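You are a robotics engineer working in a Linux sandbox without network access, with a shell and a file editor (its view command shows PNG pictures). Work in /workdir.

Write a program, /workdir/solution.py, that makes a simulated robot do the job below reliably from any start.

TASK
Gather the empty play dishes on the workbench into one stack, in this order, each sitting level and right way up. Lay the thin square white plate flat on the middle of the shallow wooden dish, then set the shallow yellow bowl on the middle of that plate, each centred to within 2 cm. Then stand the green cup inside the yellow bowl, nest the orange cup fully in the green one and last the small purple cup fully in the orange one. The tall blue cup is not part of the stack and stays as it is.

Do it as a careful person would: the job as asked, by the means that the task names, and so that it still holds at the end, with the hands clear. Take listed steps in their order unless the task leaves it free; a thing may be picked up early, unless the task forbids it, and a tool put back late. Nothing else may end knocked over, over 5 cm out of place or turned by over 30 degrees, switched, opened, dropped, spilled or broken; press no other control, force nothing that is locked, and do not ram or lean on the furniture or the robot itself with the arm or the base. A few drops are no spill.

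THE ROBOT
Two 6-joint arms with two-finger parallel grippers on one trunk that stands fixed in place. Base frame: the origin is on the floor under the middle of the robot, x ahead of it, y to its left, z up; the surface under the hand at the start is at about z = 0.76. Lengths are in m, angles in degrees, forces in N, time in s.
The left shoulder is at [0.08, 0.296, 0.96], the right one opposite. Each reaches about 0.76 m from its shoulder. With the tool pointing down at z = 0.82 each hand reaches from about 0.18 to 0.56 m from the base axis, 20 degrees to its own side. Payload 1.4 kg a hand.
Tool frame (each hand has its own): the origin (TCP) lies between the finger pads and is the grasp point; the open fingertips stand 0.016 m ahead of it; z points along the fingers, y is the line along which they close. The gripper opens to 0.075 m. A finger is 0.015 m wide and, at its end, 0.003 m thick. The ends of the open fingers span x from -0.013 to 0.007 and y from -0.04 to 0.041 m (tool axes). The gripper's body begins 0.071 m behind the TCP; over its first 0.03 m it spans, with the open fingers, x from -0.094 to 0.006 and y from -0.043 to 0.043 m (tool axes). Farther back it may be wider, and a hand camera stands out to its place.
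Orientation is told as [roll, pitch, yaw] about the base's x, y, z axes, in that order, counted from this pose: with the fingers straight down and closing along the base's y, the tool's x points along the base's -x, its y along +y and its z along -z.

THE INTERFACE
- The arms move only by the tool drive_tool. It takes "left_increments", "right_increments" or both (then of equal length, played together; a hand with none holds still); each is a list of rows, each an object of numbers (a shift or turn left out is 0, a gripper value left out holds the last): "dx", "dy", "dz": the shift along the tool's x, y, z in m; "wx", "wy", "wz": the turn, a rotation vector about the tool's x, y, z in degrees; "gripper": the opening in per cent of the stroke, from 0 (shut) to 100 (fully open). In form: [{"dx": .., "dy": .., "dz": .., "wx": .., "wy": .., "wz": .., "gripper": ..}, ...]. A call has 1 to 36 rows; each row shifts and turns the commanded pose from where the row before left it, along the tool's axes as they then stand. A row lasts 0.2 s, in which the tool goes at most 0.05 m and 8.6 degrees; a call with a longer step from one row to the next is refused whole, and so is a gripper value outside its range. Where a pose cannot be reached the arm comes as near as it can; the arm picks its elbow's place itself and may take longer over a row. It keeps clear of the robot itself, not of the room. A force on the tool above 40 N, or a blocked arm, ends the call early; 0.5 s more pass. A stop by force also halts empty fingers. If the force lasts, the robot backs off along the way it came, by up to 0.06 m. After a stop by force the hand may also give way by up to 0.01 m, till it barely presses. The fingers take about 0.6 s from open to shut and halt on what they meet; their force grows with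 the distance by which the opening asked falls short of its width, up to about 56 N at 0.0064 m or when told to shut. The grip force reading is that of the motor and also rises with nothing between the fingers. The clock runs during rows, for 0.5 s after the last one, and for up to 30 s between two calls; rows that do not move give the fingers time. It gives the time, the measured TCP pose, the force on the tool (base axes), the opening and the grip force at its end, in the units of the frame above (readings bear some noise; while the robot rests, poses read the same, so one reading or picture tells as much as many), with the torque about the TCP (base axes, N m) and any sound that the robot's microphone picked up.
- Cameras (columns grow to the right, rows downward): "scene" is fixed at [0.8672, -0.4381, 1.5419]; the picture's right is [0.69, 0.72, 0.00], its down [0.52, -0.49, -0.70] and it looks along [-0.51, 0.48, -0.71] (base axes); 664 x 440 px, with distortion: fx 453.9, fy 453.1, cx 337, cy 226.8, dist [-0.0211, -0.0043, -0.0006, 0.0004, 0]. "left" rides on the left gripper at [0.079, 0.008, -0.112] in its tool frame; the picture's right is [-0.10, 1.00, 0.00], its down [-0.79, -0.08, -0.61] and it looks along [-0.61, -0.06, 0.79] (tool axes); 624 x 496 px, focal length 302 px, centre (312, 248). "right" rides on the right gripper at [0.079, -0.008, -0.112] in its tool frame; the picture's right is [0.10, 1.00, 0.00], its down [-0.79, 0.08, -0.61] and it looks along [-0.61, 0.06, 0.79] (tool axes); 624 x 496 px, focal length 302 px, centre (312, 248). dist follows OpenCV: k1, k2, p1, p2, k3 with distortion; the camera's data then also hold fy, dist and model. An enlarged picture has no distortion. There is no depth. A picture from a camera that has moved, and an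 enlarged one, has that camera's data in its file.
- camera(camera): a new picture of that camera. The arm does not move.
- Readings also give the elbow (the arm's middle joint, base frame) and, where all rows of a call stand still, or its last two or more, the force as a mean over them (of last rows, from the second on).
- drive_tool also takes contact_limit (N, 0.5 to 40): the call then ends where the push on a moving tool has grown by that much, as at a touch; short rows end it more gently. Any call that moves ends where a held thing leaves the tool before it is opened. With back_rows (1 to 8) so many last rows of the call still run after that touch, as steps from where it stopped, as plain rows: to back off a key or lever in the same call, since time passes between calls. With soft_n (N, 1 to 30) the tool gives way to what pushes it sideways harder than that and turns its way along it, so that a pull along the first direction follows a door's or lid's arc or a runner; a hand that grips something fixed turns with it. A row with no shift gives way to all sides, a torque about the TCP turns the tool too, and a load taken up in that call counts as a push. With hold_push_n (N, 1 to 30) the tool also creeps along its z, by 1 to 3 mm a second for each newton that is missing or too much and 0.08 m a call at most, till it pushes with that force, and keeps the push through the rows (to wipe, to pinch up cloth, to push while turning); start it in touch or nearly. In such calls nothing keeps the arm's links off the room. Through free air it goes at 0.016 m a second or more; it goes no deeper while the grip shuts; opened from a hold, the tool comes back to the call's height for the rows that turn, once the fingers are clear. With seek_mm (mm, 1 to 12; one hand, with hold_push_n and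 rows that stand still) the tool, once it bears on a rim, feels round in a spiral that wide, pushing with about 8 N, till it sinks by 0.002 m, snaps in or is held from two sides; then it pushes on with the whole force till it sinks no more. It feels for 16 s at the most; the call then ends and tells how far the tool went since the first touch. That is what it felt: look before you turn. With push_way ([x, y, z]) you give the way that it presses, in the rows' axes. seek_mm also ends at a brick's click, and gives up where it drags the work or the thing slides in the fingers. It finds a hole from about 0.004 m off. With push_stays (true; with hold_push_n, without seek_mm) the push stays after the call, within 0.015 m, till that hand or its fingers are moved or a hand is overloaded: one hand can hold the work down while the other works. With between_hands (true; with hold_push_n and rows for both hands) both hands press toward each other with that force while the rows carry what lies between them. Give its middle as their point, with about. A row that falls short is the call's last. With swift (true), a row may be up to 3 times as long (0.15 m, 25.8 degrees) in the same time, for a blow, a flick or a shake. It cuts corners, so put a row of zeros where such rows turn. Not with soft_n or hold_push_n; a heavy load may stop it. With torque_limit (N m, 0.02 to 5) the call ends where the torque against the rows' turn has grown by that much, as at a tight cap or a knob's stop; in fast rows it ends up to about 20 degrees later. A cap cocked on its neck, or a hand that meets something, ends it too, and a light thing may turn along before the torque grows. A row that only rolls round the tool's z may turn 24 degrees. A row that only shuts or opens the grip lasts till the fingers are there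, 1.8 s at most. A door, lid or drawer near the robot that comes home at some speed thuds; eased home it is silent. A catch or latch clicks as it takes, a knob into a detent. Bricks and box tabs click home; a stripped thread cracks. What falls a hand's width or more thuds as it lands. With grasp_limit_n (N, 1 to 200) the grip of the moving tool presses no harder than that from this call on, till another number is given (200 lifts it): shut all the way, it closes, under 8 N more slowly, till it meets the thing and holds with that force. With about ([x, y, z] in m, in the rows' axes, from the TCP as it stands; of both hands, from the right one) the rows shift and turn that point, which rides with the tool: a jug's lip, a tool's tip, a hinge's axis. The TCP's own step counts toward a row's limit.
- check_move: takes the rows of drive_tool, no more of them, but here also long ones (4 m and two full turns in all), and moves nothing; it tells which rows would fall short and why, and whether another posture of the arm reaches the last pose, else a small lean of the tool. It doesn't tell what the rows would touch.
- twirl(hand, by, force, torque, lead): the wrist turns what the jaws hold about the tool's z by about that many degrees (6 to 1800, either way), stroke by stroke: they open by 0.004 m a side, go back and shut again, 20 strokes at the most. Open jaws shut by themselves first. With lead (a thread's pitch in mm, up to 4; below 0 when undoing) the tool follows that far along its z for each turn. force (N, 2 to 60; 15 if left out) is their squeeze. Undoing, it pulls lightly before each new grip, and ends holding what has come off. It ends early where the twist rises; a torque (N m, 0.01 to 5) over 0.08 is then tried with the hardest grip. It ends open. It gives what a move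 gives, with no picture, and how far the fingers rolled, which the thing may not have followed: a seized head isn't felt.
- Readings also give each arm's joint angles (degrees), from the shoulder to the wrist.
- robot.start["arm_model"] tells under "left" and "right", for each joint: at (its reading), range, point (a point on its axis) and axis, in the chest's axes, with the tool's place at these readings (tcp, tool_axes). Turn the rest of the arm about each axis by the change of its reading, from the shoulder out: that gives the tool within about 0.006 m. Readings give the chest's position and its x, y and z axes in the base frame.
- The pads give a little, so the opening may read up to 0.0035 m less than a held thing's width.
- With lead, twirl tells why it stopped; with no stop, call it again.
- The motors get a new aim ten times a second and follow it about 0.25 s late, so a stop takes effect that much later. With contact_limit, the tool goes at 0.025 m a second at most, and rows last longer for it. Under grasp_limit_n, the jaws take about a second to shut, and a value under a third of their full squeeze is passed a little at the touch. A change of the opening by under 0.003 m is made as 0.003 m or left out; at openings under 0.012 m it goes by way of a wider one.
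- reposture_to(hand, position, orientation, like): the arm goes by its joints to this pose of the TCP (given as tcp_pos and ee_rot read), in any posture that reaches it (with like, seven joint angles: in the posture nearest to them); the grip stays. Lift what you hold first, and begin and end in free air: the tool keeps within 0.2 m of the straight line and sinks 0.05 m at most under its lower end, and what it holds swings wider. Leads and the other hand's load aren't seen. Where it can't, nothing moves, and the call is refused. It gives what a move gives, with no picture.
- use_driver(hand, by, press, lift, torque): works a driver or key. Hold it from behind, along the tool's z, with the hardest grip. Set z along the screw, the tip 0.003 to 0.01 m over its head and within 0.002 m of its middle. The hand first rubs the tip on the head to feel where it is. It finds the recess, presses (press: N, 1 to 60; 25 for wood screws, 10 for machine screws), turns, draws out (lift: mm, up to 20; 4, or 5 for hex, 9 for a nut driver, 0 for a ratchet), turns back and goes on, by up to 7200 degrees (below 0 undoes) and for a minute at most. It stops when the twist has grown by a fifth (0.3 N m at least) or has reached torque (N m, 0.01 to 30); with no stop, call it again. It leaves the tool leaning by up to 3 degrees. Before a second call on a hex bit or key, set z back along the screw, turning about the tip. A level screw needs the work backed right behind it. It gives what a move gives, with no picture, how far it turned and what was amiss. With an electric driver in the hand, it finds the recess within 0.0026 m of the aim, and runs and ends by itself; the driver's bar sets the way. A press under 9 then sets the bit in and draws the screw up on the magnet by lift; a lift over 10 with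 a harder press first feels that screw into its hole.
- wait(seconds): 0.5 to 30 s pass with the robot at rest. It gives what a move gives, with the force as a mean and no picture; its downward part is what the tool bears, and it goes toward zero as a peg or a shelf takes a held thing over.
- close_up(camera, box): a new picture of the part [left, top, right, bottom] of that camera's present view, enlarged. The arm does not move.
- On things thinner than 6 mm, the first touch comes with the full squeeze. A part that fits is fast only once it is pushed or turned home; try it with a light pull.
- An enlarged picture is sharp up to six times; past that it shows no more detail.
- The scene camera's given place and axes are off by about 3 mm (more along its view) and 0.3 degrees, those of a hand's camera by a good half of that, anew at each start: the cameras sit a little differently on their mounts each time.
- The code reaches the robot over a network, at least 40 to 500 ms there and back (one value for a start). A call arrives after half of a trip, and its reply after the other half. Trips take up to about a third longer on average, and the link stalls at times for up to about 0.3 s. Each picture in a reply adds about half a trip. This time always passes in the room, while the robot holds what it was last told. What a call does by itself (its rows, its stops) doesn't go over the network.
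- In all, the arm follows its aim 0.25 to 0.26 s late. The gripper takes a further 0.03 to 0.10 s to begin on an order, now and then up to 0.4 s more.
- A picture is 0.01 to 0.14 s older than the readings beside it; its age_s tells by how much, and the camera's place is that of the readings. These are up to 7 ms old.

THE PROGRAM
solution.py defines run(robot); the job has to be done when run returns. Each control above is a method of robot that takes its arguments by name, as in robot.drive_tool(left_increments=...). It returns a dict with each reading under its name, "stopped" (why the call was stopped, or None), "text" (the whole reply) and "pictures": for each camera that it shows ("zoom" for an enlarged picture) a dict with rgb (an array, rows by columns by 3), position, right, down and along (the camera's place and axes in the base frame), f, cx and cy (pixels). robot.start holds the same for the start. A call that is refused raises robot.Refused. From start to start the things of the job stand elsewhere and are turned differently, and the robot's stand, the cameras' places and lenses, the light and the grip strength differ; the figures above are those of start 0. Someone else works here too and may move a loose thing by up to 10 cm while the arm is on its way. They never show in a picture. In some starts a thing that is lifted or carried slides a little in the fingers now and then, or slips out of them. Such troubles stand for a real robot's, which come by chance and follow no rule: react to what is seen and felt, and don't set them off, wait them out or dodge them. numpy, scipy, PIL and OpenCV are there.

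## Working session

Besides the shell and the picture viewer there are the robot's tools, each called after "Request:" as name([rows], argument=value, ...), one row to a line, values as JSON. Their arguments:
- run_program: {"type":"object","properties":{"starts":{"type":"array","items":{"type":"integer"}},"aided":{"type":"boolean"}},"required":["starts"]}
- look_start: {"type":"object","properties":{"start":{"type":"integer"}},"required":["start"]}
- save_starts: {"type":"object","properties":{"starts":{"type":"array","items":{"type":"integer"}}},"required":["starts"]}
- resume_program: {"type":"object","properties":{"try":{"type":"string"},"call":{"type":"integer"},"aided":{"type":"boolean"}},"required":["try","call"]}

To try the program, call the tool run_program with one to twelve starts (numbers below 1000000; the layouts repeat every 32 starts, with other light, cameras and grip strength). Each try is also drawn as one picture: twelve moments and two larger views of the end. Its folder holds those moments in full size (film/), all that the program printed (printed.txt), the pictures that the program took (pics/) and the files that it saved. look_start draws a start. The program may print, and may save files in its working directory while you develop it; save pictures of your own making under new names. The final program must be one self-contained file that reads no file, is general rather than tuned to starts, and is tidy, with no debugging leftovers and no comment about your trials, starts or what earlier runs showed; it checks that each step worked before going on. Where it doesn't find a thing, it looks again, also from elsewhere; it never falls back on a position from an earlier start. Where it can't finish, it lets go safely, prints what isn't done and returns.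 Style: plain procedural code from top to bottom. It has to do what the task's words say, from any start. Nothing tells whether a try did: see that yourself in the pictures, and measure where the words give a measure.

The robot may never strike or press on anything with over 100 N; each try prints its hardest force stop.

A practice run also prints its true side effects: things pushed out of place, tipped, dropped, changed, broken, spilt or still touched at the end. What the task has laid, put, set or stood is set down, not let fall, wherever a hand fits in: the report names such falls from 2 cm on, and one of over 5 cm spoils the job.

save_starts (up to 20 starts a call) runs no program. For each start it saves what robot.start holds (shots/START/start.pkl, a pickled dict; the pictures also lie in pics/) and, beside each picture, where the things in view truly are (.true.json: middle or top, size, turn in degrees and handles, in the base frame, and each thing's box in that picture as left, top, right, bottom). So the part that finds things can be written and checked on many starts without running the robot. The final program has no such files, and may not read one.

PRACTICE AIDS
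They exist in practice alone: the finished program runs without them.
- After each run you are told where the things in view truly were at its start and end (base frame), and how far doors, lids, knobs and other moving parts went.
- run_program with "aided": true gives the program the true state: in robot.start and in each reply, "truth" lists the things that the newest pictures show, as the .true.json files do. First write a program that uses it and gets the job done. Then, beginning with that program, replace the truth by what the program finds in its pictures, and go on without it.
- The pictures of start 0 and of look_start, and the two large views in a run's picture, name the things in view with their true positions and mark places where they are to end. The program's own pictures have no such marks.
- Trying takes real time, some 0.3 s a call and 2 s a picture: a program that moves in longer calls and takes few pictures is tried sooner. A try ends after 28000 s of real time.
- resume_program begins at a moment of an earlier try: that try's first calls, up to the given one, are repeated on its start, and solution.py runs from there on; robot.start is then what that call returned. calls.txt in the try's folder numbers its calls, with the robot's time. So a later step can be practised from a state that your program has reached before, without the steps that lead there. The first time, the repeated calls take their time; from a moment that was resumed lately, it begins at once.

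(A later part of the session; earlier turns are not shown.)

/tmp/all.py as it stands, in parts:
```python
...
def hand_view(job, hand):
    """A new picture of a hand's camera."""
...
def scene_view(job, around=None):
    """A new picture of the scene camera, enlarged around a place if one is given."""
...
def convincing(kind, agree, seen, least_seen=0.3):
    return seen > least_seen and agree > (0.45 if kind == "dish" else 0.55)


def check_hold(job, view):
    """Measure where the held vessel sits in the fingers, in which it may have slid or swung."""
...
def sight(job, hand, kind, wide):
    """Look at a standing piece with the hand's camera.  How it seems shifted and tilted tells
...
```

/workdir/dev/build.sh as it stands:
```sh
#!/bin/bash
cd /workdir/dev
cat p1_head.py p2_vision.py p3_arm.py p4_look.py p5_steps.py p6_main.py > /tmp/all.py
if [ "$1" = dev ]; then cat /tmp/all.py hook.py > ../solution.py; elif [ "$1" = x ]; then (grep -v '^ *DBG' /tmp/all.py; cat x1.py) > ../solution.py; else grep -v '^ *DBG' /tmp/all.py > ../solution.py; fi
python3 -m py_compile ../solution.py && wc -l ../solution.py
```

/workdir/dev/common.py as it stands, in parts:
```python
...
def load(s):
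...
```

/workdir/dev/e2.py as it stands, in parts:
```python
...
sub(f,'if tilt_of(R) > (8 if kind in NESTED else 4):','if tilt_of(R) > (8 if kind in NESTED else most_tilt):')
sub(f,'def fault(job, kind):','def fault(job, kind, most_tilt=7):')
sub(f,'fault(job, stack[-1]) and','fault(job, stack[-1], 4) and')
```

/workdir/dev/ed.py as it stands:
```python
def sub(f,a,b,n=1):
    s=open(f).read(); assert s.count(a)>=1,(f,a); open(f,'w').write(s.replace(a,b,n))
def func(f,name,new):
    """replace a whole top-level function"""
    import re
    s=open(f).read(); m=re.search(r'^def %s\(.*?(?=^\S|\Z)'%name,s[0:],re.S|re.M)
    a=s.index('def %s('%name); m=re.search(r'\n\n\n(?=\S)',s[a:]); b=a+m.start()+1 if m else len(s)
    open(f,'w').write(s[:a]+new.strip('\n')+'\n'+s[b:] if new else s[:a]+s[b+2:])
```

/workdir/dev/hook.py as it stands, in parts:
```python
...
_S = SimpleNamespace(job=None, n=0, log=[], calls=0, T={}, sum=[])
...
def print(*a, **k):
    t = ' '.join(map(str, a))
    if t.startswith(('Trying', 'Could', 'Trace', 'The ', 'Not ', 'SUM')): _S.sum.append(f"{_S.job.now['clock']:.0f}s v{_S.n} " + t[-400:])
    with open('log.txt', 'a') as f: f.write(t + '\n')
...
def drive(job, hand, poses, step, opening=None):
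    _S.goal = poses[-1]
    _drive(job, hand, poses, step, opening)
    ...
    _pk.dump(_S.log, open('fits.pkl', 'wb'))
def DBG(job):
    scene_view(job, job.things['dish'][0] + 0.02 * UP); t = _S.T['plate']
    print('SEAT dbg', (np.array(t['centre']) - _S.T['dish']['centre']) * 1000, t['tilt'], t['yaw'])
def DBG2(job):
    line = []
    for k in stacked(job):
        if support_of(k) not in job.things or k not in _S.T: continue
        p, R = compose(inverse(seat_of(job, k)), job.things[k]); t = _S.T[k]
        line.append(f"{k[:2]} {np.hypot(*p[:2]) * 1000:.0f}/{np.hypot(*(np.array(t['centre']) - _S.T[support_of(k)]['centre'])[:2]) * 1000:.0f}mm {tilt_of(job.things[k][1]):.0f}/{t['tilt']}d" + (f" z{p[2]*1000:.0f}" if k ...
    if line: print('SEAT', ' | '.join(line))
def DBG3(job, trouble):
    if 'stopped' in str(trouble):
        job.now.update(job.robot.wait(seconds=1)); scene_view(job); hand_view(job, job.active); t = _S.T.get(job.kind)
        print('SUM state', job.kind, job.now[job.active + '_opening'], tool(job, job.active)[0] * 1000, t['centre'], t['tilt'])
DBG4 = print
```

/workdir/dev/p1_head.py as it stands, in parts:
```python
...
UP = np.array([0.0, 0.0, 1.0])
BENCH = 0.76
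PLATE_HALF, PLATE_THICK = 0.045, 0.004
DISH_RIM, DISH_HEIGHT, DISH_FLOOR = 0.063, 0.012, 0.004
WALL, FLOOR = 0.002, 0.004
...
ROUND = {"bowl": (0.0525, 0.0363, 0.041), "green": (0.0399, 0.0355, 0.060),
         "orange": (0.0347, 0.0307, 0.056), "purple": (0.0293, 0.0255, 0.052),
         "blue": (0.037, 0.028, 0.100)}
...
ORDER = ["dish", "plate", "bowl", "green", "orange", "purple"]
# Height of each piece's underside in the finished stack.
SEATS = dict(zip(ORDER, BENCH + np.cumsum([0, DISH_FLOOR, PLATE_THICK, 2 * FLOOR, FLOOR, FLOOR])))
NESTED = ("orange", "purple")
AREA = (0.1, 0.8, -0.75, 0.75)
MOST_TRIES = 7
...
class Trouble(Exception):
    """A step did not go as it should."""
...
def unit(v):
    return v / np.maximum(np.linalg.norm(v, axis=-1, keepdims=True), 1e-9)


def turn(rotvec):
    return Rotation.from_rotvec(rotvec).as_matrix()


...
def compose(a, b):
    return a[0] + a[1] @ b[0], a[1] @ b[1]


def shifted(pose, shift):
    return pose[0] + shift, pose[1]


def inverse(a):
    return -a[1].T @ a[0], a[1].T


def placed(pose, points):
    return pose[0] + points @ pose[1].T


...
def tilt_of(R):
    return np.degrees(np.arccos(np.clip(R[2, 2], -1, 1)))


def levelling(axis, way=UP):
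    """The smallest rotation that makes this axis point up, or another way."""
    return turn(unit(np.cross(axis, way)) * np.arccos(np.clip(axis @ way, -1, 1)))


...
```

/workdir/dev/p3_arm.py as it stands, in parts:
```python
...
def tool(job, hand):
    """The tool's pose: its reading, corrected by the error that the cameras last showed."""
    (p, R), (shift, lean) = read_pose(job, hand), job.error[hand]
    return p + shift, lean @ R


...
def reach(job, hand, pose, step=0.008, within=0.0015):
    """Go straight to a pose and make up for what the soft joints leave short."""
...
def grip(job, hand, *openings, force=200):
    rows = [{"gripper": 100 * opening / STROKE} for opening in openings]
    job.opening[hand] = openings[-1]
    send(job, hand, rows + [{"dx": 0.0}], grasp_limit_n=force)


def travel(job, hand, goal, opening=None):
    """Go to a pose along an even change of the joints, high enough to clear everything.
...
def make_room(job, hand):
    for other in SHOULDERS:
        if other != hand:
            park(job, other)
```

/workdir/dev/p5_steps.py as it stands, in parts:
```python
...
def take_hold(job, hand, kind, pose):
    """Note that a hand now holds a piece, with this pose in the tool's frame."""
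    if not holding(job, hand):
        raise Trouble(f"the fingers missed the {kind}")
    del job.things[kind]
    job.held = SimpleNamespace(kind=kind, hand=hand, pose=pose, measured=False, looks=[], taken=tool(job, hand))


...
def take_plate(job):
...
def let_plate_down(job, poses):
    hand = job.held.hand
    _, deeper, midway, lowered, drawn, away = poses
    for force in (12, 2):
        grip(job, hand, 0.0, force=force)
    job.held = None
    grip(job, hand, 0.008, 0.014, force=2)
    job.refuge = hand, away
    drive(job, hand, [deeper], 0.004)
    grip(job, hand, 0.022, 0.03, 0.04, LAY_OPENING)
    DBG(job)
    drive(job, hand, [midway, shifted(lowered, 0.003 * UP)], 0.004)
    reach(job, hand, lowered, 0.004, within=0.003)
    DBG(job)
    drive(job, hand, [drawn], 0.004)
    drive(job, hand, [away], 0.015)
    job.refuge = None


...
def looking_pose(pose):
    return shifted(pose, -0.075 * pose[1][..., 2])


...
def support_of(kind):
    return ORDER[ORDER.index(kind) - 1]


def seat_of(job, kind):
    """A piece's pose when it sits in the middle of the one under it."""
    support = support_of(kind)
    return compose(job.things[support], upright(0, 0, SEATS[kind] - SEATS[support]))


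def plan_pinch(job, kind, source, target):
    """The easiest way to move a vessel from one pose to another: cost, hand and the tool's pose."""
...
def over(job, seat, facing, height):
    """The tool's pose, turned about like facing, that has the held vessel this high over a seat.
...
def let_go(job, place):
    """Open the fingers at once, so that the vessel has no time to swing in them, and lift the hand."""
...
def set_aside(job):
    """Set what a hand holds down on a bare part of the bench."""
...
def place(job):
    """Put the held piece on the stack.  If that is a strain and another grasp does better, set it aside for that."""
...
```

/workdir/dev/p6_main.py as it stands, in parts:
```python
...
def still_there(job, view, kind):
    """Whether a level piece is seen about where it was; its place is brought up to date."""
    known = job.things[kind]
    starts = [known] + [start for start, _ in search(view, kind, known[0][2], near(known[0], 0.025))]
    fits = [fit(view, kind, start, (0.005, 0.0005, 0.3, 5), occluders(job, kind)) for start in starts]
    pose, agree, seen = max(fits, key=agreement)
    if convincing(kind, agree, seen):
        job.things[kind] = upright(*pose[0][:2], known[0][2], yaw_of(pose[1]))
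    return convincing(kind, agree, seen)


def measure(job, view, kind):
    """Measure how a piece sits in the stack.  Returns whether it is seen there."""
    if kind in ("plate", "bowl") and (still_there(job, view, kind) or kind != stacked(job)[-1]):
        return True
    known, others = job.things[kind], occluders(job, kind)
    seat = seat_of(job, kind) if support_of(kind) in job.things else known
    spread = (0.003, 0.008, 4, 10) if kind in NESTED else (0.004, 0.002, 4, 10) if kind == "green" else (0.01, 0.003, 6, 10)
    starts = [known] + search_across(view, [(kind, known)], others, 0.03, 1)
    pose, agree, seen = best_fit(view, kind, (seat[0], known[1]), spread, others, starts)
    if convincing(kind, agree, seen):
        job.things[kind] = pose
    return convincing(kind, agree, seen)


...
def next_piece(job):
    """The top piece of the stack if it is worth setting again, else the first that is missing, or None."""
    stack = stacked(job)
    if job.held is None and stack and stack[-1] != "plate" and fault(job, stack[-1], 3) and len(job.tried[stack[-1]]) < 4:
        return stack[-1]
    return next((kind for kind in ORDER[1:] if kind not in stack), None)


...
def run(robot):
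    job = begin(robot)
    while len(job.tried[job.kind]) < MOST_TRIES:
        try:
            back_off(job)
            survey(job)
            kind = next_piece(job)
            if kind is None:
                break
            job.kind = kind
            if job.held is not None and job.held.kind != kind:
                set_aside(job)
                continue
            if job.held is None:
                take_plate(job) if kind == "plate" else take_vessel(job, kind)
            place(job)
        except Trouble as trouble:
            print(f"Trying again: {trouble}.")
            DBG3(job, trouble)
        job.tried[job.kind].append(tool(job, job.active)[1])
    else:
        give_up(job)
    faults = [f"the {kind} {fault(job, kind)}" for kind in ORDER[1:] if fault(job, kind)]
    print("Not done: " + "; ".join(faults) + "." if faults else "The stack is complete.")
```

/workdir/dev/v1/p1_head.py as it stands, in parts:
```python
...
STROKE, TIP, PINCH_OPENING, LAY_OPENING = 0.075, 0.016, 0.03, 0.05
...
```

```bash
cd /workdir/dev; mkdir -p v2; cp p?_*.py v2/; cp v1/p?_*.py .; ./build.sh; cat > t24.py <<'E'
import sys,pickle,glob
exec(open('/workdir/dev/show.py').read().split("if __name__")[0])
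np.set_printoptions(precision=1,suppress=True,linewidth=200)
best=lambda L:max(L,key=lambda x:x['result'][1])
rows=[]
for run in sorted(sum((glob.glob(f'/workdir/runs/{a}*') for a in sys.argv[1:]),[])):
    log=pickle.load(open(run+'/fits.pkl','rb')); out=[]
    for n in sorted({e['n'] for e in log if e['by']=='measure' and e['kind']=='green'}):
        g=best([e for e in log if e['n']==n and e['kind']=='green' and e['by']=='measure'])
        B=[e for e in log if e['n']==n and e['kind']=='bowl']
        if not B: continue
        b=best(B); bp=b['result'][0]; gp=g['result'][0]
        def at(pose,h,z):
            c=placed(pose,h*UP); r=c-g['pos']; return g['pos']+r*(z-g['pos'][2])/r[2]
        off=at(gp,0.06,SEATS['green']+0.06)-at(bp,0.041,SEATS['bowl']+0.041)
        ray=unit((gp[0]-g['pos'])*[1,1,0]); o=np.array([off@ray,off@np.cross(UP,ray)])*1000
        t=g['T']['green']['tilt']; rows.append((t,tilt_of(gp[1]),*o))
        out.append(f"{t}|{tilt_of(gp[1]):.1f}|{o}")
    print(run[-7:],'  '.join(out))
r=np.array(rows); print('fit rms',np.sqrt(np.mean((r[:,1]-r[:,0])**2)))
for k in (0.8,0.9,1.0,1.1,1.25):
    for bias in (-1,-0.5,0,0.5,1): print(k,bias,'%.2f'%np.sqrt(np.mean((k*np.hypot(r[:,2]-bias,r[:,3])-r[:,0])**2)),end='; ')
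    print()
E
python3 t24.py 028 031 032
```

```text
1361 ../solution.py
start17 1|2.1|[ 2.3 -0.4]  2|0.9|[0.  0.5]  2|1.0|[-0.1  0.4]
start20 4|5.3|[ 0.7 -3.8]  3|3.1|[-0.1 -2. ]  2|2.2|[-0.1 -1.4]  2|2.6|[-0.1 -1.5]
start21 4|3.5|[ 2.  -3.3]  7|6.2|[ 2.4 -5.3]  7|6.2|[ 2.3 -5.3]
start22 3|3.0|[ 1.7 -2. ]  5|5.2|[ 2.7 -3.5]  7|6.8|[ 3.8 -4.3]
start23 1|0.6|[1.1 0.1]  1|1.0|[0.4 0.3]  1|1.3|[0.3 0.6]
start24 1|0.9|[2.4 0.7]  4|2.2|[-2.1  1.7]  5|2.9|[-3.6  2.1]
start25 3|3.0|[-0.3 -2.1]  4|3.4|[-1.6 -2.5]  4|3.5|[-1.6 -2.8]
start26 4|4.1|[-0.6  3.3]  2|1.3|[ 0.7 -1.9]  5|7.0|[ 3.8 -2.1]  7|7.3|[ 2.6 -4.7]
start14 3|2.9|[ 0.4 -0.1]  4|3.7|[-0.8 -0.4]  4|4.4|[-1.6 -0.3]
start18 3|2.6|[-0.2  2.1]  3|2.7|[0.1 2.9]  3|2.9|[0.4 3.1]
start19 1|1.5|[ 2.2 -1. ]  1|1.9|[1.7 0.3]  1|1.9|[1.7 0.3]  1|2.1|[1.7 0.3]
start21 1|1.6|[ 1.9 -0.5]  5|4.3|[ 3.3 -3.4]  5|4.3|[ 3.1 -3.3]
start22 2|1.2|[ 0.3 -0.9]  2|1.2|[ 0.2 -0.8]  7|6.4|[-3. -3.]  7|6.6|[-2.9 -3.2]
start27 2|2.6|[ 3.4 -0.6]  4|4.4|[ 4.4 -0. ]  4|4.8|[4.7 0. ]
start28 4|5.0|[0.3 3.5]  5|1.9|[-2.2 -0.3]  7|7.3|[-4.3 -0.8]  7|7.4|[-4.3 -0.7]
start31 3|3.0|[ 0.  -1.9]  3|4.1|[ 2.2 -2.5]  1|3.0|[ 1.4 -1. ]  5|2.6|[-2.8  1.3]  7|4.3|[-3.9  2.8]
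start18 2|2.0|[3.  1.2]  1|1.0|[0.5 0.2]  0|0.3|[1.2 0.7]
start21 1|1.8|[ 2.2 -0.8]  2|1.7|[-0.6  0.9]  3|2.0|[-0.7  1.3]
start22 2|1.9|[ 1.4 -1.2]  3|2.1|[0.3 1.9]  2|2.1|[0.2 1.7]  2|2.1|[-0.   1.5]  2|1.8|[-0.3  1.2]  1|1.0|[0.3 0.9]  1|0.4|[0.2 0.5]  1|0.6|[0.3 0.7]
start26 3|1.4|[-0.  -1.8]  3|1.4|[-0.  -1.8]  3|1.4|[-0.  -1.9]  3|1.6|[-0.7 -0.6]  1|0.7|[ 1.1 -0.1]
start28 2|2.5|[ 1.2 -1.1]  4|1.3|[-1.9  0.1]  3|1.2|[-2.  -0.4]
start31 1|2.9|[ 1.2 -1. ]  4|1.2|[-2.   0.9]  3|0.8|[-1.6 -0.9]  3|1.2|[-1.5 -1.1]  3|1.1|[-1.5 -1.1]  3|1.1|[-1.5 -1.1]  3|1.1|[-1.5 -1.1]  3|1.2|[-1.5 -1. ]
fit rms 1.1595366888162666
0.8 -1 1.84; 0.8 -0.5 1.74; 0.8 0 1.63; 0.8 0.5 1.51; 0.8 1 1.39; 
0.9 -1 1.74; 0.9 -0.5 1.59; 0.9 0 1.44; 0.9 0.5 1.29; 0.9 1 1.14; 
1.0 -1 1.69; 1.0 -0.5 1.48; 1.0 0 1.28; 1.0 0.5 1.09; 1.0 1 0.91; 
1.1 -1 1.70; 1.1 -0.5 1.43; 1.1 0 1.17; 1.1 0.5 0.93; 1.1 1 0.72; 
1.25 -1 1.80; 1.25 -0.5 1.45; 1.25 0 1.12; 1.25 0.5 0.82; 1.25 1 0.61; 
```

```bash
cd /workdir/dev; cat > t24.py <<'E'
import sys,pickle,glob
exec(open('/workdir/dev/show.py').read().split("if __name__")[0])
best=lambda L:max(L,key=lambda x:x['result'][1])
D=[]
for run in sorted(sum((glob.glob(f'/workdir/runs/{a}*') for a in sys.argv[1:]),[])):
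    log=pickle.load(open(run+'/fits.pkl','rb'))
    for n in sorted({e['n'] for e in log if e['by']=='measure' and e['kind']=='green'}):
        g=best([e for e in log if e['n']==n and e['kind']=='green' and e['by']=='measure'])
        B=[e for e in log if e['n']==n and e['kind']=='bowl']
        if B: D.append((g['pos'],g['result'][0],best(B)['result'][0],g['T']['green']['tilt']))
def at(cam,pose,h,z):
    r=placed(pose,h*UP)-cam; return cam+r*(z-cam[2])/r[2]
for dz in (0,0.0005,0.001,0.0015,0.002,0.0025):
    o=np.array([np.linalg.norm((at(c,g,0.06,SEATS['green']+0.06+dz)-at(c,b,0.041,SEATS['bowl']+0.041))[:2]) for c,g,b,t in D]); t=np.array([d[3] for d in D])
    print(dz,[(L,round(np.sqrt(np.mean((np.degrees(o/L)-t)**2)),2)) for L in (0.038,0.04,0.042,0.044,0.046,0.05)])
E
python3 t24.py 028 031 032 | sed 's/np.float64//g'; sed -n '/^def stack_vessel/,/^def bare_spots/p;/^def pinch/,/^def all_round/p;/^def plan_pinch/,/^def over/p' p5_steps.py; diff p6_main.py v2/p6_main.py; diff p4_look.py v2/p4_look.py;  diff p3_arm.py v2/p3_arm.py; diff p1_head.py v2/p1_head.py
```

```text
0 [(0.038, (1.37)), (0.04, (1.26)), (0.042, (1.18)), (0.044, (1.14)), (0.046, (1.12)), (0.05, (1.14))]
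0.0005 [(0.038, (1.12)), (0.04, (1.01)), (0.042, (0.93)), (0.044, (0.89)), (0.046, (0.89)), (0.05, (0.94))]
0.001 [(0.038, (0.95)), (0.04, (0.82)), (0.042, (0.72)), (0.044, (0.67)), (0.046, (0.66)), (0.05, (0.74))]
0.0015 [(0.038, (0.97)), (0.04, (0.81)), (0.042, (0.69)), (0.044, (0.61)), (0.046, (0.58)), (0.05, (0.63))]
0.002 [(0.038, (1.16)), (0.04, (0.98)), (0.042, (0.84)), (0.044, (0.73)), (0.046, (0.67)), (0.05, (0.65))]
0.0025 [(0.038, (1.46)), (0.04, (1.27)), (0.042, (1.11)), (0.044, (0.98)), (0.046, (0.89)), (0.05, (0.79))]
def pinch(kind, side, pitch):
    """The tool's pose in a vessel's frame with one finger on each face of its wall."""
    rim, _, height = ROUND[kind]
    flare = np.radians(20 if kind == "bowl" else 4)
    depth = 0.012 if kind in NESTED else 0.018
    wall = np.array([np.sin(flare), 0, np.cos(flare)])
    y = side * np.array([np.cos(flare), 0, -np.sin(flare)])
    along = np.cross(wall, y)
    z = -wall * np.cos(pitch) - along * np.sin(pitch)
    ahead = TIP * np.cos(pitch) + max(0.007 * np.sin(pitch), -0.005 * np.sin(pitch))
    p = np.array([rim - 0.002, 0, height]) + 0.003 * along - (depth - ahead) * wall
    return p, np.stack([np.cross(y, z), y, z], 1)


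def all_round(pose, grasp):
def plan_pinch(job, kind, source, target):
    """The easiest way to move a vessel from one pose to another: cost, hand and the tool's pose."""
    plans = []
    ignore = ORDER if on_dish(job, source) else [kind]
    for hand in SHOULDERS:
        for side in (1, -1):
            for pitch in np.radians([-12, 0, 10, 20, 28, 36, 44, 52]):
                grasp = pinch(kind, side, pitch)
                poses = all_round(source, grasp)
                taking = take_effort(job, hand, poses, ignore)
                putting = put_effort(job, hand, kind, all_round(target, grasp))
                i = taking.argmin()
                plans.append((taking[i] + min(putting.min(), 2 * RELAY) + 4 * pitch ** 2, hand, (poses[0][i], poses[1][i])))
    return min(plans, key=lambda plan: plan[0])


def take_vessel(job, kind):
    cost, hand, pose = plan_pinch(job, kind, job.things[kind], seat_of(job, kind))
    if cost >= 400:
        raise Trouble(f"no hand can take the {kind}")
    make_room(job, hand)
    travel(job, hand, looking_pose(pose), PINCH_OPENING)
    job.refuge = hand, shifted(pose, 0.04 * UP)
    sight(job, hand, kind, wide=True)
    reach(job, hand, shifted(pose, 0.028 * UP), 0.015, within=0.003)
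    sight(job, hand, kind, wide=False)
    reach(job, hand, pose, within=0.002)
    sight(job, hand, kind, wide=False)
    reach(job, hand, pose)
    grip(job, hand, 0.02, 0.012, 0.0, 0.0)
    take_hold(job, hand, kind, compose(inverse(tool(job, hand)), job.things[kind]))
    drive(job, hand, [shifted(tool(job, hand), 0.025 * UP)], 0.008)
    job.refuge = None
    check_hold(job, hand_view(job, hand))


def over(job, seat, facing, height):
def stack_vessel(job):
    kind, hand = job.held.kind, job.held.hand
    support, seat, entry = support_of(kind), seat_of(job, kind), entry_height(kind)
    facing = plan_put(job, seat)
    travel(job, hand, look_past_load(job, over(job, seat, facing, entry + 0.005), min(entry + 0.02, 0.06)))
    sight(job, hand, support, wide=True)
    if leeway(job, hand, over(job, seat, facing, entry)).min() < 0.15:
        facing = plan_put(job, seat)
    travel(job, hand, over(job, seat, facing, entry))
    job.refuge = hand, tool(job, hand)
    sight(job, hand, support, wide=False)
    reach(job, hand, over(job, seat, facing, entry - 0.006))
    sight(job, hand, support, wide=False)
    if kind in NESTED:
        tips = placed(over(job, seat, facing, 0), np.array([[0.007, 0, TIP], [-0.005, 0, TIP]]))
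        lowest = top_of(support) - SEATS[kind] + 0.003 - ((tips - seat[0]) @ seat[1][:, 2]).min()
        reach(job, hand, over(job, seat, facing, entry - 0.012), within=0.002)
        drive(job, hand, [over(job, seat, facing, lowest + 0.012)], 0.005)
        sight(job, hand, support, wide=False)
        drive(job, hand, [over(job, seat, facing, lowest)], 0.003)
    else:
        reach(job, hand, over(job, seat, facing, 0.009), within=0.002)
        sight(job, hand, support, wide=False)
        reach(job, hand, over(job, seat, facing, 0.006), 0.004)
        if kind == "green":
            # Pressed into the bowl's sloping wall the cup would wedge askew, so it stops just short of it.
            sight(job, hand, support, wide=False)
            reach(job, hand, over(job, seat, facing, 0.0025), 0.002, within=0.0012)
        else:
            drive(job, hand, [over(job, seat, facing, -0.001)], 0.002)
    let_go(job, seat)


def let_go(job, place):
    """Open the fingers at once, so that the vessel has no time to swing in them, and lift the hand."""
    hand = job.held.hand
    job.things[job.held.kind] = place
    job.held = None
    grip(job, hand, PINCH_OPENING)
    drive(job, hand, [shifted(tool(job, hand), 0.04 * UP)], 0.01)
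    job.refuge = None


def bare_spots(job):
8a9
>     job.opening = {hand: STROKE for hand in SHOULDERS}
103c104
<         grip(job, job.held.hand, 0.0, 0.0)
---
>         grip(job, job.held.hand, job.opening[job.held.hand])
107a109,110
>         if job.held is None and job.kind in OPENINGS:
>             grip(job, hand, OPENINGS[job.kind][0])
179a180
>     job.opening[hand] = openings[-1]
47c47,49
< STROKE, TIP, PINCH_OPENING, LAY_OPENING = 0.075, 0.016, 0.03, 0.05
---
> STROKE, TIP, LAY_OPENING = 0.075, 0.016, 0.05
> # The fingers' opening when they are free of a vessel and when they hold it: the bowl by its wall, a cup from inside.
> OPENINGS = {"bowl": (0.03, 0.004), "green": (0.035, 0.058), "orange": (0.026, 0.047), "purple": (0.016, 0.036)}
```

```bash
cd /workdir/dev; cat > t23.py <<'E'
import sys,pickle,glob
exec(open('/workdir/dev/show.py').read().split("if __name__")[0])
np.set_printoptions(precision=1,suppress=True,linewidth=200)
best=lambda L:max(L,key=lambda x:x['result'][1])
def at(cam,pose,h,z):
    r=placed(pose,h*UP)-cam; return cam+r*(z-cam[2])/r[2]
for run in sorted(sum((glob.glob(f'/workdir/runs/{a}*') for a in sys.argv[1:]),[])):
    log=pickle.load(open(run+'/fits.pkl','rb')); last=0; prev=None
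    for n in sorted({e['n'] for e in log if e['by']=='measure' and e['kind']=='green'}):
        g=best([e for e in log if e['n']==n and e['kind']=='green' and e['by']=='measure'])
        B=[e for e in log if e['n']==n and e['kind']=='bowl']
        H=[e for e in log if e['by']=='check_hold' and last<e['n']<n]; last=n
        if not B or not H: continue
        lean=(at(g['pos'],g['result'][0],0.06,0.8375)-at(g['pos'],best(B)['result'][0],0.041,0.809))*[1,1,0]/0.046
        e=H[-1]; ax=e['axes']; y=unit(np.cross(UP,np.cross(ax[0],UP))); cup=e['result'][0]
        y=unit(np.cross(UP,np.cross(turn(UP*0)@ax[0],UP)))
        u=np.sign((e['pos']-cup[0])@y)*y; w=unit((e['pos']-cup[0])*[1,1,0]-((e['pos']-cup[0])@u)*u)
        f=lambda v:np.degrees(np.array([v@u,v@w]))
        print(run[-11:],f"{e['kind']:6s} held {f(cup[1][:,2])}",f"change {f(lean-prev)}" if e['kind']!='green' else '',f"after {f(lean)} ({g['T'].get('green',{}).get('tilt')}) pitch {np.degrees(np.arcsin(-ax[2][2])):.0f}")
        prev=lean
E
python3 t23.py 028 031 | grep green; python3 t23.py 028 031 | grep orange | cut -d' ' -f1,2,4-
```

```text
028_start17 green  held [-0.  -0.2]  after [-0.3 -0.5] (1) pitch 19
028_start20 green  held [-0.2  0.1]  after [-0.1  4.7] (4) pitch 16
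028_start20 green  held [-0.2 -0.1]  after [1.3 2.4] (3) pitch 15
028_start21 green  held [ 0.1 -0.2]  after [0.7 4.3] (4) pitch 16
028_start22 green  held [-0.1  0.2]  after [1.9 2. ] (3) pitch 11
028_start23 green  held [0.1 0.2]  after [-0.2  0.1] (1) pitch 24
028_start24 green  held [ 0.1 -0. ]  after [0.5 1.4] (1) pitch 16
028_start25 green  held [0.1 0. ]  after [-2.8  1.9] (3) pitch 58
028_start26 green  held [-0.1  0.1]  after [-1.5  4.4] (4) pitch 50
028_start26 green  held [0.1 0.3]  after [-1.3  2.1] (2) pitch 46
031_start14 green  held [0.1 0.3]  after [-1.8  1.1] (3) pitch 60
031_start18 green  held [ 0.3 -0.3]  after [0.1 3. ] (3) pitch 61
031_start19 green  held [ 0.4 -0.2]  after [-0.1  1.7] (1) pitch 17
031_start21 green  held [0.1 0. ]  after [1.1 0.9] (1) pitch 24
031_start22 green  held [-0.1  0.2]  after [-0.3  1.2] (2) pitch 9
031_start27 green  held [0.2 0.3]  after [1.2 2.6] (2) pitch 7
031_start28 green  held [-0.   0.2]  after [-4.1  1.5] (4) pitch 51
031_start28 green  held [-0.1  0.1]  after [-0.6  3.7] (5) pitch 62
031_start31 green  held [-0.4  0.2]  after [0.8 2.4] (3) pitch 3
031_start31 green  held [-0.   0.2]  after [2.7 2.4] (3) pitch 9
031_start31 green  held [-0.   0.3]  after [0.  1.4] (1) pitch 7
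028_start17 orange [ 1.  -1.8] change [-1.1  2.8] after [-1.3  2.3] (2) pitch 20
028_start20 orange [0.3 2.9] change [ 0.  -0.7] after [1.2 1.7] (2) pitch 14
028_start21 orange [1.  3.5] change [-0.1  2.5] after [0.3 6.9] (7) pitch 20
028_start22 orange [1.4 2.5] change [1.4 1.8] after [2.9 4.1] (5) pitch 6
028_start23 orange [-0.5 -0.1] change [-0.6 -0.6] after [-0.8 -0.6] (1) pitch 17
028_start24 orange [-0.2  0.8] change [ 5.7 -0.6] after [4.7 0.6] (4) pitch 23
028_start25 orange [-0.6 -3.2] change [-1.  -1.4] after [-1.1 -4.8] (4) pitch 20
028_start26 orange [-0.3 -1.3] change [ 3.9 -0.2] after [ 3.4 -2.7] (5) pitch 51
031_start14 orange [ 0.  -0.4] change [ 0.7 -1.4] after [ 1.5 -3.3] (4) pitch 52
031_start18 orange [ 0.1 -0.2] change [1.1 0.4] after [ 3.6 -1.3] (3) pitch 24
031_start19 orange [-0.   0.1] change [ 0.9 -1.4] after [0.6 0.3] (1) pitch 17
031_start21 orange [-0.1 -0.2] change [0.8 4. ] after [1.9 4.8] (5) pitch 24
031_start22 orange [0.5 1. ] change [ 0.7 -4.8] after [ 1.5 -5.8] (7) pitch 10
031_start27 orange [-0.5 -0. ] change [ 1.1 -0.8] after [ 1.7 -3.6] (4) pitch 52
031_start28 orange [0.1 0.1] change [-0.7 -2.5] after [-2.2 -6. ] (7) pitch 51
031_start31 orange [-0.1  0.2] change [-1.8 -5.6] after [-0.7 -4.7] (5) pitch 17
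```

```bash
cd /workdir/dev; sed -i "s/held {f(cup\[1\]\[:,2\])}\"/held {f(cup[1][:,2])} ({e['T'].get(e['kind'],{}).get('tilt')}) v{e['n']}\"/" t23.py; python3 t23.py 028 031 | grep 'green\|orange' | cut -c5- | sed 's/  */ /g' | sort -s -k2,2
```

```text
start17 green held [-0. -0.2] (1) v39 after [-0.3 -0.5] (1) pitch 19
start20 green held [-0.2 0.1] (1) v40 after [-0.1 4.7] (4) pitch 16
start20 green held [-0.2 -0.1] (1) v51 after [1.3 2.4] (3) pitch 15
start21 green held [ 0.1 -0.2] (1) v42 after [0.7 4.3] (4) pitch 16
start22 green held [-0.1 0.2] (2) v39 after [1.9 2. ] (3) pitch 11
start23 green held [0.1 0.2] (1) v39 after [-0.2 0.1] (1) pitch 24
start24 green held [ 0.1 -0. ] (1) v44 after [0.5 1.4] (1) pitch 16
start25 green held [0.1 0. ] (3) v39 after [-2.8 1.9] (3) pitch 58
start26 green held [-0.1 0.1] (2) v39 after [-1.5 4.4] (4) pitch 50
start26 green held [0.1 0.3] (1) v50 after [-1.3 2.1] (2) pitch 46
start14 green held [0.1 0.3] (3) v39 after [-1.8 1.1] (3) pitch 60
start18 green held [ 0.3 -0.3] (1) v39 after [0.1 3. ] (3) pitch 61
start19 green held [ 0.4 -0.2] (1) v44 after [-0.1 1.7] (1) pitch 17
start21 green held [0.1 0. ] (1) v42 after [1.1 0.9] (1) pitch 24
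start22 green held [-0.1 0.2] (2) v39 after [-0.3 1.2] (2) pitch 9
start27 green held [0.2 0.3] (2) v39 after [1.2 2.6] (2) pitch 7
start28 green held [-0. 0.2] (1) v44 after [-4.1 1.5] (4) pitch 51
start28 green held [-0.1 0.1] (4) v55 after [-0.6 3.7] (5) pitch 62
start31 green held [-0.4 0.2] (1) v46 after [0.8 2.4] (3) pitch 3
start31 green held [-0. 0.2] (1) v57 after [2.7 2.4] (3) pitch 9
start31 green held [-0. 0.3] (1) v68 after [0. 1.4] (1) pitch 7
start17 orange held [ 1. -1.8] (1) v49 change [-1.1 2.8] after [-1.3 2.3] (2) pitch 20
start20 orange held [0.3 2.9] (1) v61 change [ 0. -0.7] after [1.2 1.7] (2) pitch 14
start21 orange held [1. 3.5] (3) v52 change [-0.1 2.5] after [0.3 6.9] (7) pitch 20
start22 orange held [1.4 2.5] (3) v49 change [1.4 1.8] after [2.9 4.1] (5) pitch 6
start23 orange held [-0.5 -0.1] (2) v49 change [-0.6 -0.6] after [-0.8 -0.6] (1) pitch 17
start24 orange held [-0.2 0.8] (0) v54 change [ 5.7 -0.6] after [4.7 0.6] (4) pitch 23
start25 orange held [-0.6 -3.2] (5) v49 change [-1. -1.4] after [-1.1 -4.8] (4) pitch 20
start26 orange held [-0.3 -1.3] (2) v60 change [ 3.9 -0.2] after [ 3.4 -2.7] (5) pitch 51
start14 orange held [ 0. -0.4] (2) v49 change [ 0.7 -1.4] after [ 1.5 -3.3] (4) pitch 52
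start18 orange held [ 0.1 -0.2] (1) v49 change [1.1 0.4] after [ 3.6 -1.3] (3) pitch 24
start19 orange held [-0. 0.1] (2) v54 change [ 0.9 -1.4] after [0.6 0.3] (1) pitch 17
start21 orange held [-0.1 -0.2] (2) v52 change [0.8 4. ] after [1.9 4.8] (5) pitch 24
start22 orange held [0.5 1. ] (2) v54 change [ 0.7 -4.8] after [ 1.5 -5.8] (7) pitch 10
start27 orange held [-0.5 -0. ] (1) v49 change [ 1.1 -0.8] after [ 1.7 -3.6] (4) pitch 52
start28 orange held [0.1 0.1] (2) v65 change [-0.7 -2.5] after [-2.2 -6. ] (7) pitch 51
start31 orange held [-0.1 0.2] (3) v78 change [-1.8 -5.6] after [-0.7 -4.7] (5) pitch 17
```

```bash
cd /workdir/dev; cat > /tmp/e.py <<'E'
import sys; sys.path.insert(0,'/workdir/dev')
from ed import *
sub('p1_head.py','''SEATS = dict(zip(ORDER, BENCH + np.cumsum([0, DISH_FLOOR, PLATE_THICK, 2 * FLOOR, FLOOR, FLOOR])))
NESTED = ("orange", "purple")
''','''SEATS = dict(zip(ORDER, BENCH + np.cumsum([0, DISH_FLOOR, PLATE_THICK, 0.0095, FLOOR, FLOOR])))
NESTED = ("orange", "purple")
# The green cup's foot is wider than the bowl's floor.  It rests in the sloping wall, where it can swivel
# about a point this high on its axis.
SWIVEL = 0.014
# How far the cups may lean (degrees) before they are straightened, by the cup that is on top.
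MOST_LEAN = {"green": 4.0, "orange": 3.5, "purple": 5.0}
''')
s=open('p5_steps.py').read().replace('    DBG(job)\n',''); open('p5_steps.py','w').write(s)
func('p5_steps.py','take_vessel','''
def pinch_vessel(job, kind):
    cost, hand, pose = plan_pinch(job, kind, job.things[kind], seat_of(job, kind))
    if cost >= 400:
        raise Trouble(f"no hand can take the {kind}")
    make_room(job, hand)
    travel(job, hand, looking_pose(pose), PINCH_OPENING)
    job.refuge = hand, shifted(pose, 0.04 * UP)
    sight(job, hand, kind, wide=True)
    reach(job, hand, shifted(pose, 0.028 * UP), 0.015, within=0.003)
    sight(job, hand, kind, wide=False)
    reach(job, hand, pose, within=0.002)
    sight(job, hand, kind, wide=False)
    reach(job, hand, pose)
    grip(job, hand, 0.02, 0.012, 0.0, 0.0)
    take_hold(job, hand, kind, compose(inverse(tool(job, hand)), job.things[kind]))


def take_vessel(job, kind):
    pinch_vessel(job, kind)
    hand = job.held.hand
    drive(job, hand, [shifted(tool(job, hand), 0.025 * UP)], 0.008)
    job.refuge = None
    check_hold(job, hand_view(job, hand))
''')
sub('p5_steps.py','''        reach(job, hand, over(job, seat, facing, 0.009), within=0.002)
        sight(job, hand, support, wide=False)
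        reach(job, hand, over(job, seat, facing, 0.006), 0.004)
        if kind == "green":
            # Pressed into the bowl's sloping wall the cup would wedge askew, so it stops just short of it.
            sight(job, hand, support, wide=False)
            reach(job, hand, over(job, seat, facing, 0.0025), 0.002, within=0.0012)
        else:
            drive(job, hand, [over(job, seat, facing, -0.001)], 0.002)
    let_go(job, seat)
''','''        reach(job, hand, over(job, seat, facing, 0.009), within=0.002)
        if kind == "green":
            ease_into_bowl(job, seat, facing)
        else:
            sight(job, hand, support, wide=False)
            reach(job, hand, over(job, seat, facing, 0.006), 0.004)
            drive(job, hand, [over(job, seat, facing, -0.001)], 0.002)
    let_go(job, seat)


def ease_into_bowl(job, seat, facing):
    """Bring the held green cup level and to just short of the bowl's wall; pressed into it, it would wedge askew."""
    for height in (0.004, 0.001):
        sight(job, job.held.hand, "bowl", wide=False)
        reach(job, job.held.hand, over(job, seat, facing, height), 0.003, within=0.0012)


def straighten_cups(job):
    """Pinch the walls of the cups in the bowl together and set them level, without taking them out."""
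    seat = seat_of(job, "green")
    pinch_vessel(job, "green")
    try:
        ease_into_bowl(job, seat, tool(job, job.held.hand)[1])
    finally:
        let_go(job, seat)
''')
sub('p6_main.py','''def measure(job, view, kind):''','''def settled(job, view, kind, pose):
    """The pose of a cup that sits all the way down, as told by the middle of its rim alone."""
    p, R = seat_of(job, kind)
    height, axis = ROUND[kind][2], R[:, 2]
    ray = placed(pose, height * UP) - view["pos"]
    rim = view["pos"] + ray * ((p - view["pos"]) @ axis + height) / (ray @ axis)
    if np.linalg.norm(rim - p - height * axis) > 0.007:
        return pose
    if kind == "green":
        axis = unit(rim - p - SWIVEL * axis)
    return rim - height * axis, levelling(pose[1][:, 2], axis) @ pose[1]


def measure(job, view, kind):''')
sub('p6_main.py','''    if convincing(kind, agree, seen):
        job.things[kind] = pose
    return convincing(kind, agree, seen)


def stacked''','''    if convincing(kind, agree, seen):
        job.things[kind] = settled(job, view, kind, pose) if kind in MOST_LEAN and support_of(kind) in job.things else pose
    return convincing(kind, agree, seen)


def stacked''')
func('p6_main.py','fault','''
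def fault(job, kind):
    """What is wrong with a piece's place in the stack, or None."""
    if kind not in stacked(job) or support_of(kind) not in ["dish"] + stacked(job):
        return "is not in the stack"
    p, R = compose(inverse(seat_of(job, kind)), job.things[kind])
    if p[2] > (0.011 if kind in NESTED else 0.008):
        return "does not sit all the way down"
    if np.hypot(*p[:2]) > (0.019 if kind == "plate" else 0.015):
        return "is off the middle"
    if tilt_of(R) > (3 if kind == "bowl" else 9):
        return "is not level"
    return None


def leaning(job):
    """Whether the cups sit in the bowl but lean in it."""
    stack = stacked(job)
    if "green" not in stack or any(fault(job, kind) for kind in stack if kind in MOST_LEAN):
        return False
    return tilt_of(job.things["green"][1]) > MOST_LEAN[stack[-1]]
''')
sub('p6_main.py','fault(job, stack[-1], 3)','fault(job, stack[-1])')
sub('p6_main.py','''            kind = next_piece(job)
            if kind is None:
                break
            job.kind = kind
            if job.held is not None and job.held.kind != kind:
                set_aside(job)
                continue
            if job.held is None:
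                take_plate(job) if kind == "plate" else take_vessel(job, kind)
            place(job)
''','''            kind = next_piece(job)
            if job.held is None and leaning(job) and len(job.tried["green"]) < MOST_TRIES - 1:
                job.kind = "green"
                straighten_cups(job)
            elif kind is None:
                break
            elif job.held is not None and job.held.kind != kind:
                job.kind = kind
                set_aside(job)
            else:
                job.kind = kind
                if job.held is None:
                    take_plate(job) if kind == "plate" else take_vessel(job, kind)
                place(job)
''')
sub('p6_main.py','''    print("Not done: "''','''    faults += [f"the cups lean by {tilt_of(job.things['green'][1]):.0f} degrees"] if leaning(job) else []
    print("Not done: "''')
s=open('hook.py').read(); s=s[:s.index('def DBG(job):')]+'''def DBG2(job):
    line = []
    for k in stacked(job):
        if support_of(k) not in job.things: continue
        p, R = compose(inverse(seat_of(job, k)), job.things[k]); t = _S.T.get(k)
        d = f"{np.hypot(*(np.array(t['centre']) - _S.T[support_of(k)]['centre'])[:2]) * 1000:.0f}" if t else ''
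        line.append(f"{k[:2]} {np.hypot(*p[:2]) * 1000:.0f}/{d}mm {tilt_of(job.things[k][1]):.1f}/{t['tilt'] if t else ''}d" + (f" z{p[2]*1000:.0f}" if k in NESTED else ''))
    if line: print('SEAT', ' | '.join(line))
def DBG3(job, trouble):
    if 'stopped' in str(trouble):
        job.now.update(job.robot.wait(seconds=1)); scene_view(job); hand_view(job, job.active)
'''; open('hook.py','w').write(s)
E
python3 /tmp/e.py; grep -n DBG p?_*.py; ./build.sh dev; cat > st.sh <<'E'
#!/bin/bash
# st.sh run-number : short summary of each start
for d in /workdir/runs/$1_*; do echo "== $(basename $d) $(grep -o '^ *[0-9]*\.[0-9] ' $d/log.txt | tail -1)s green: $(grep -h '^SEAT.*gr ' $d/log.txt | awk -F'|' '{split($3,a," "); printf "%s%s ", (NF==3?"g":NF==4?"o":"p"), a[3]}')"; grep -h '^SEAT' $d/log.txt | tail -1 | cut -c6-; done
E
```

```text
p6_main.py:92:    DBG2(job)
p6_main.py:171:            DBG3(job, trouble)
1479 ../solution.py
```

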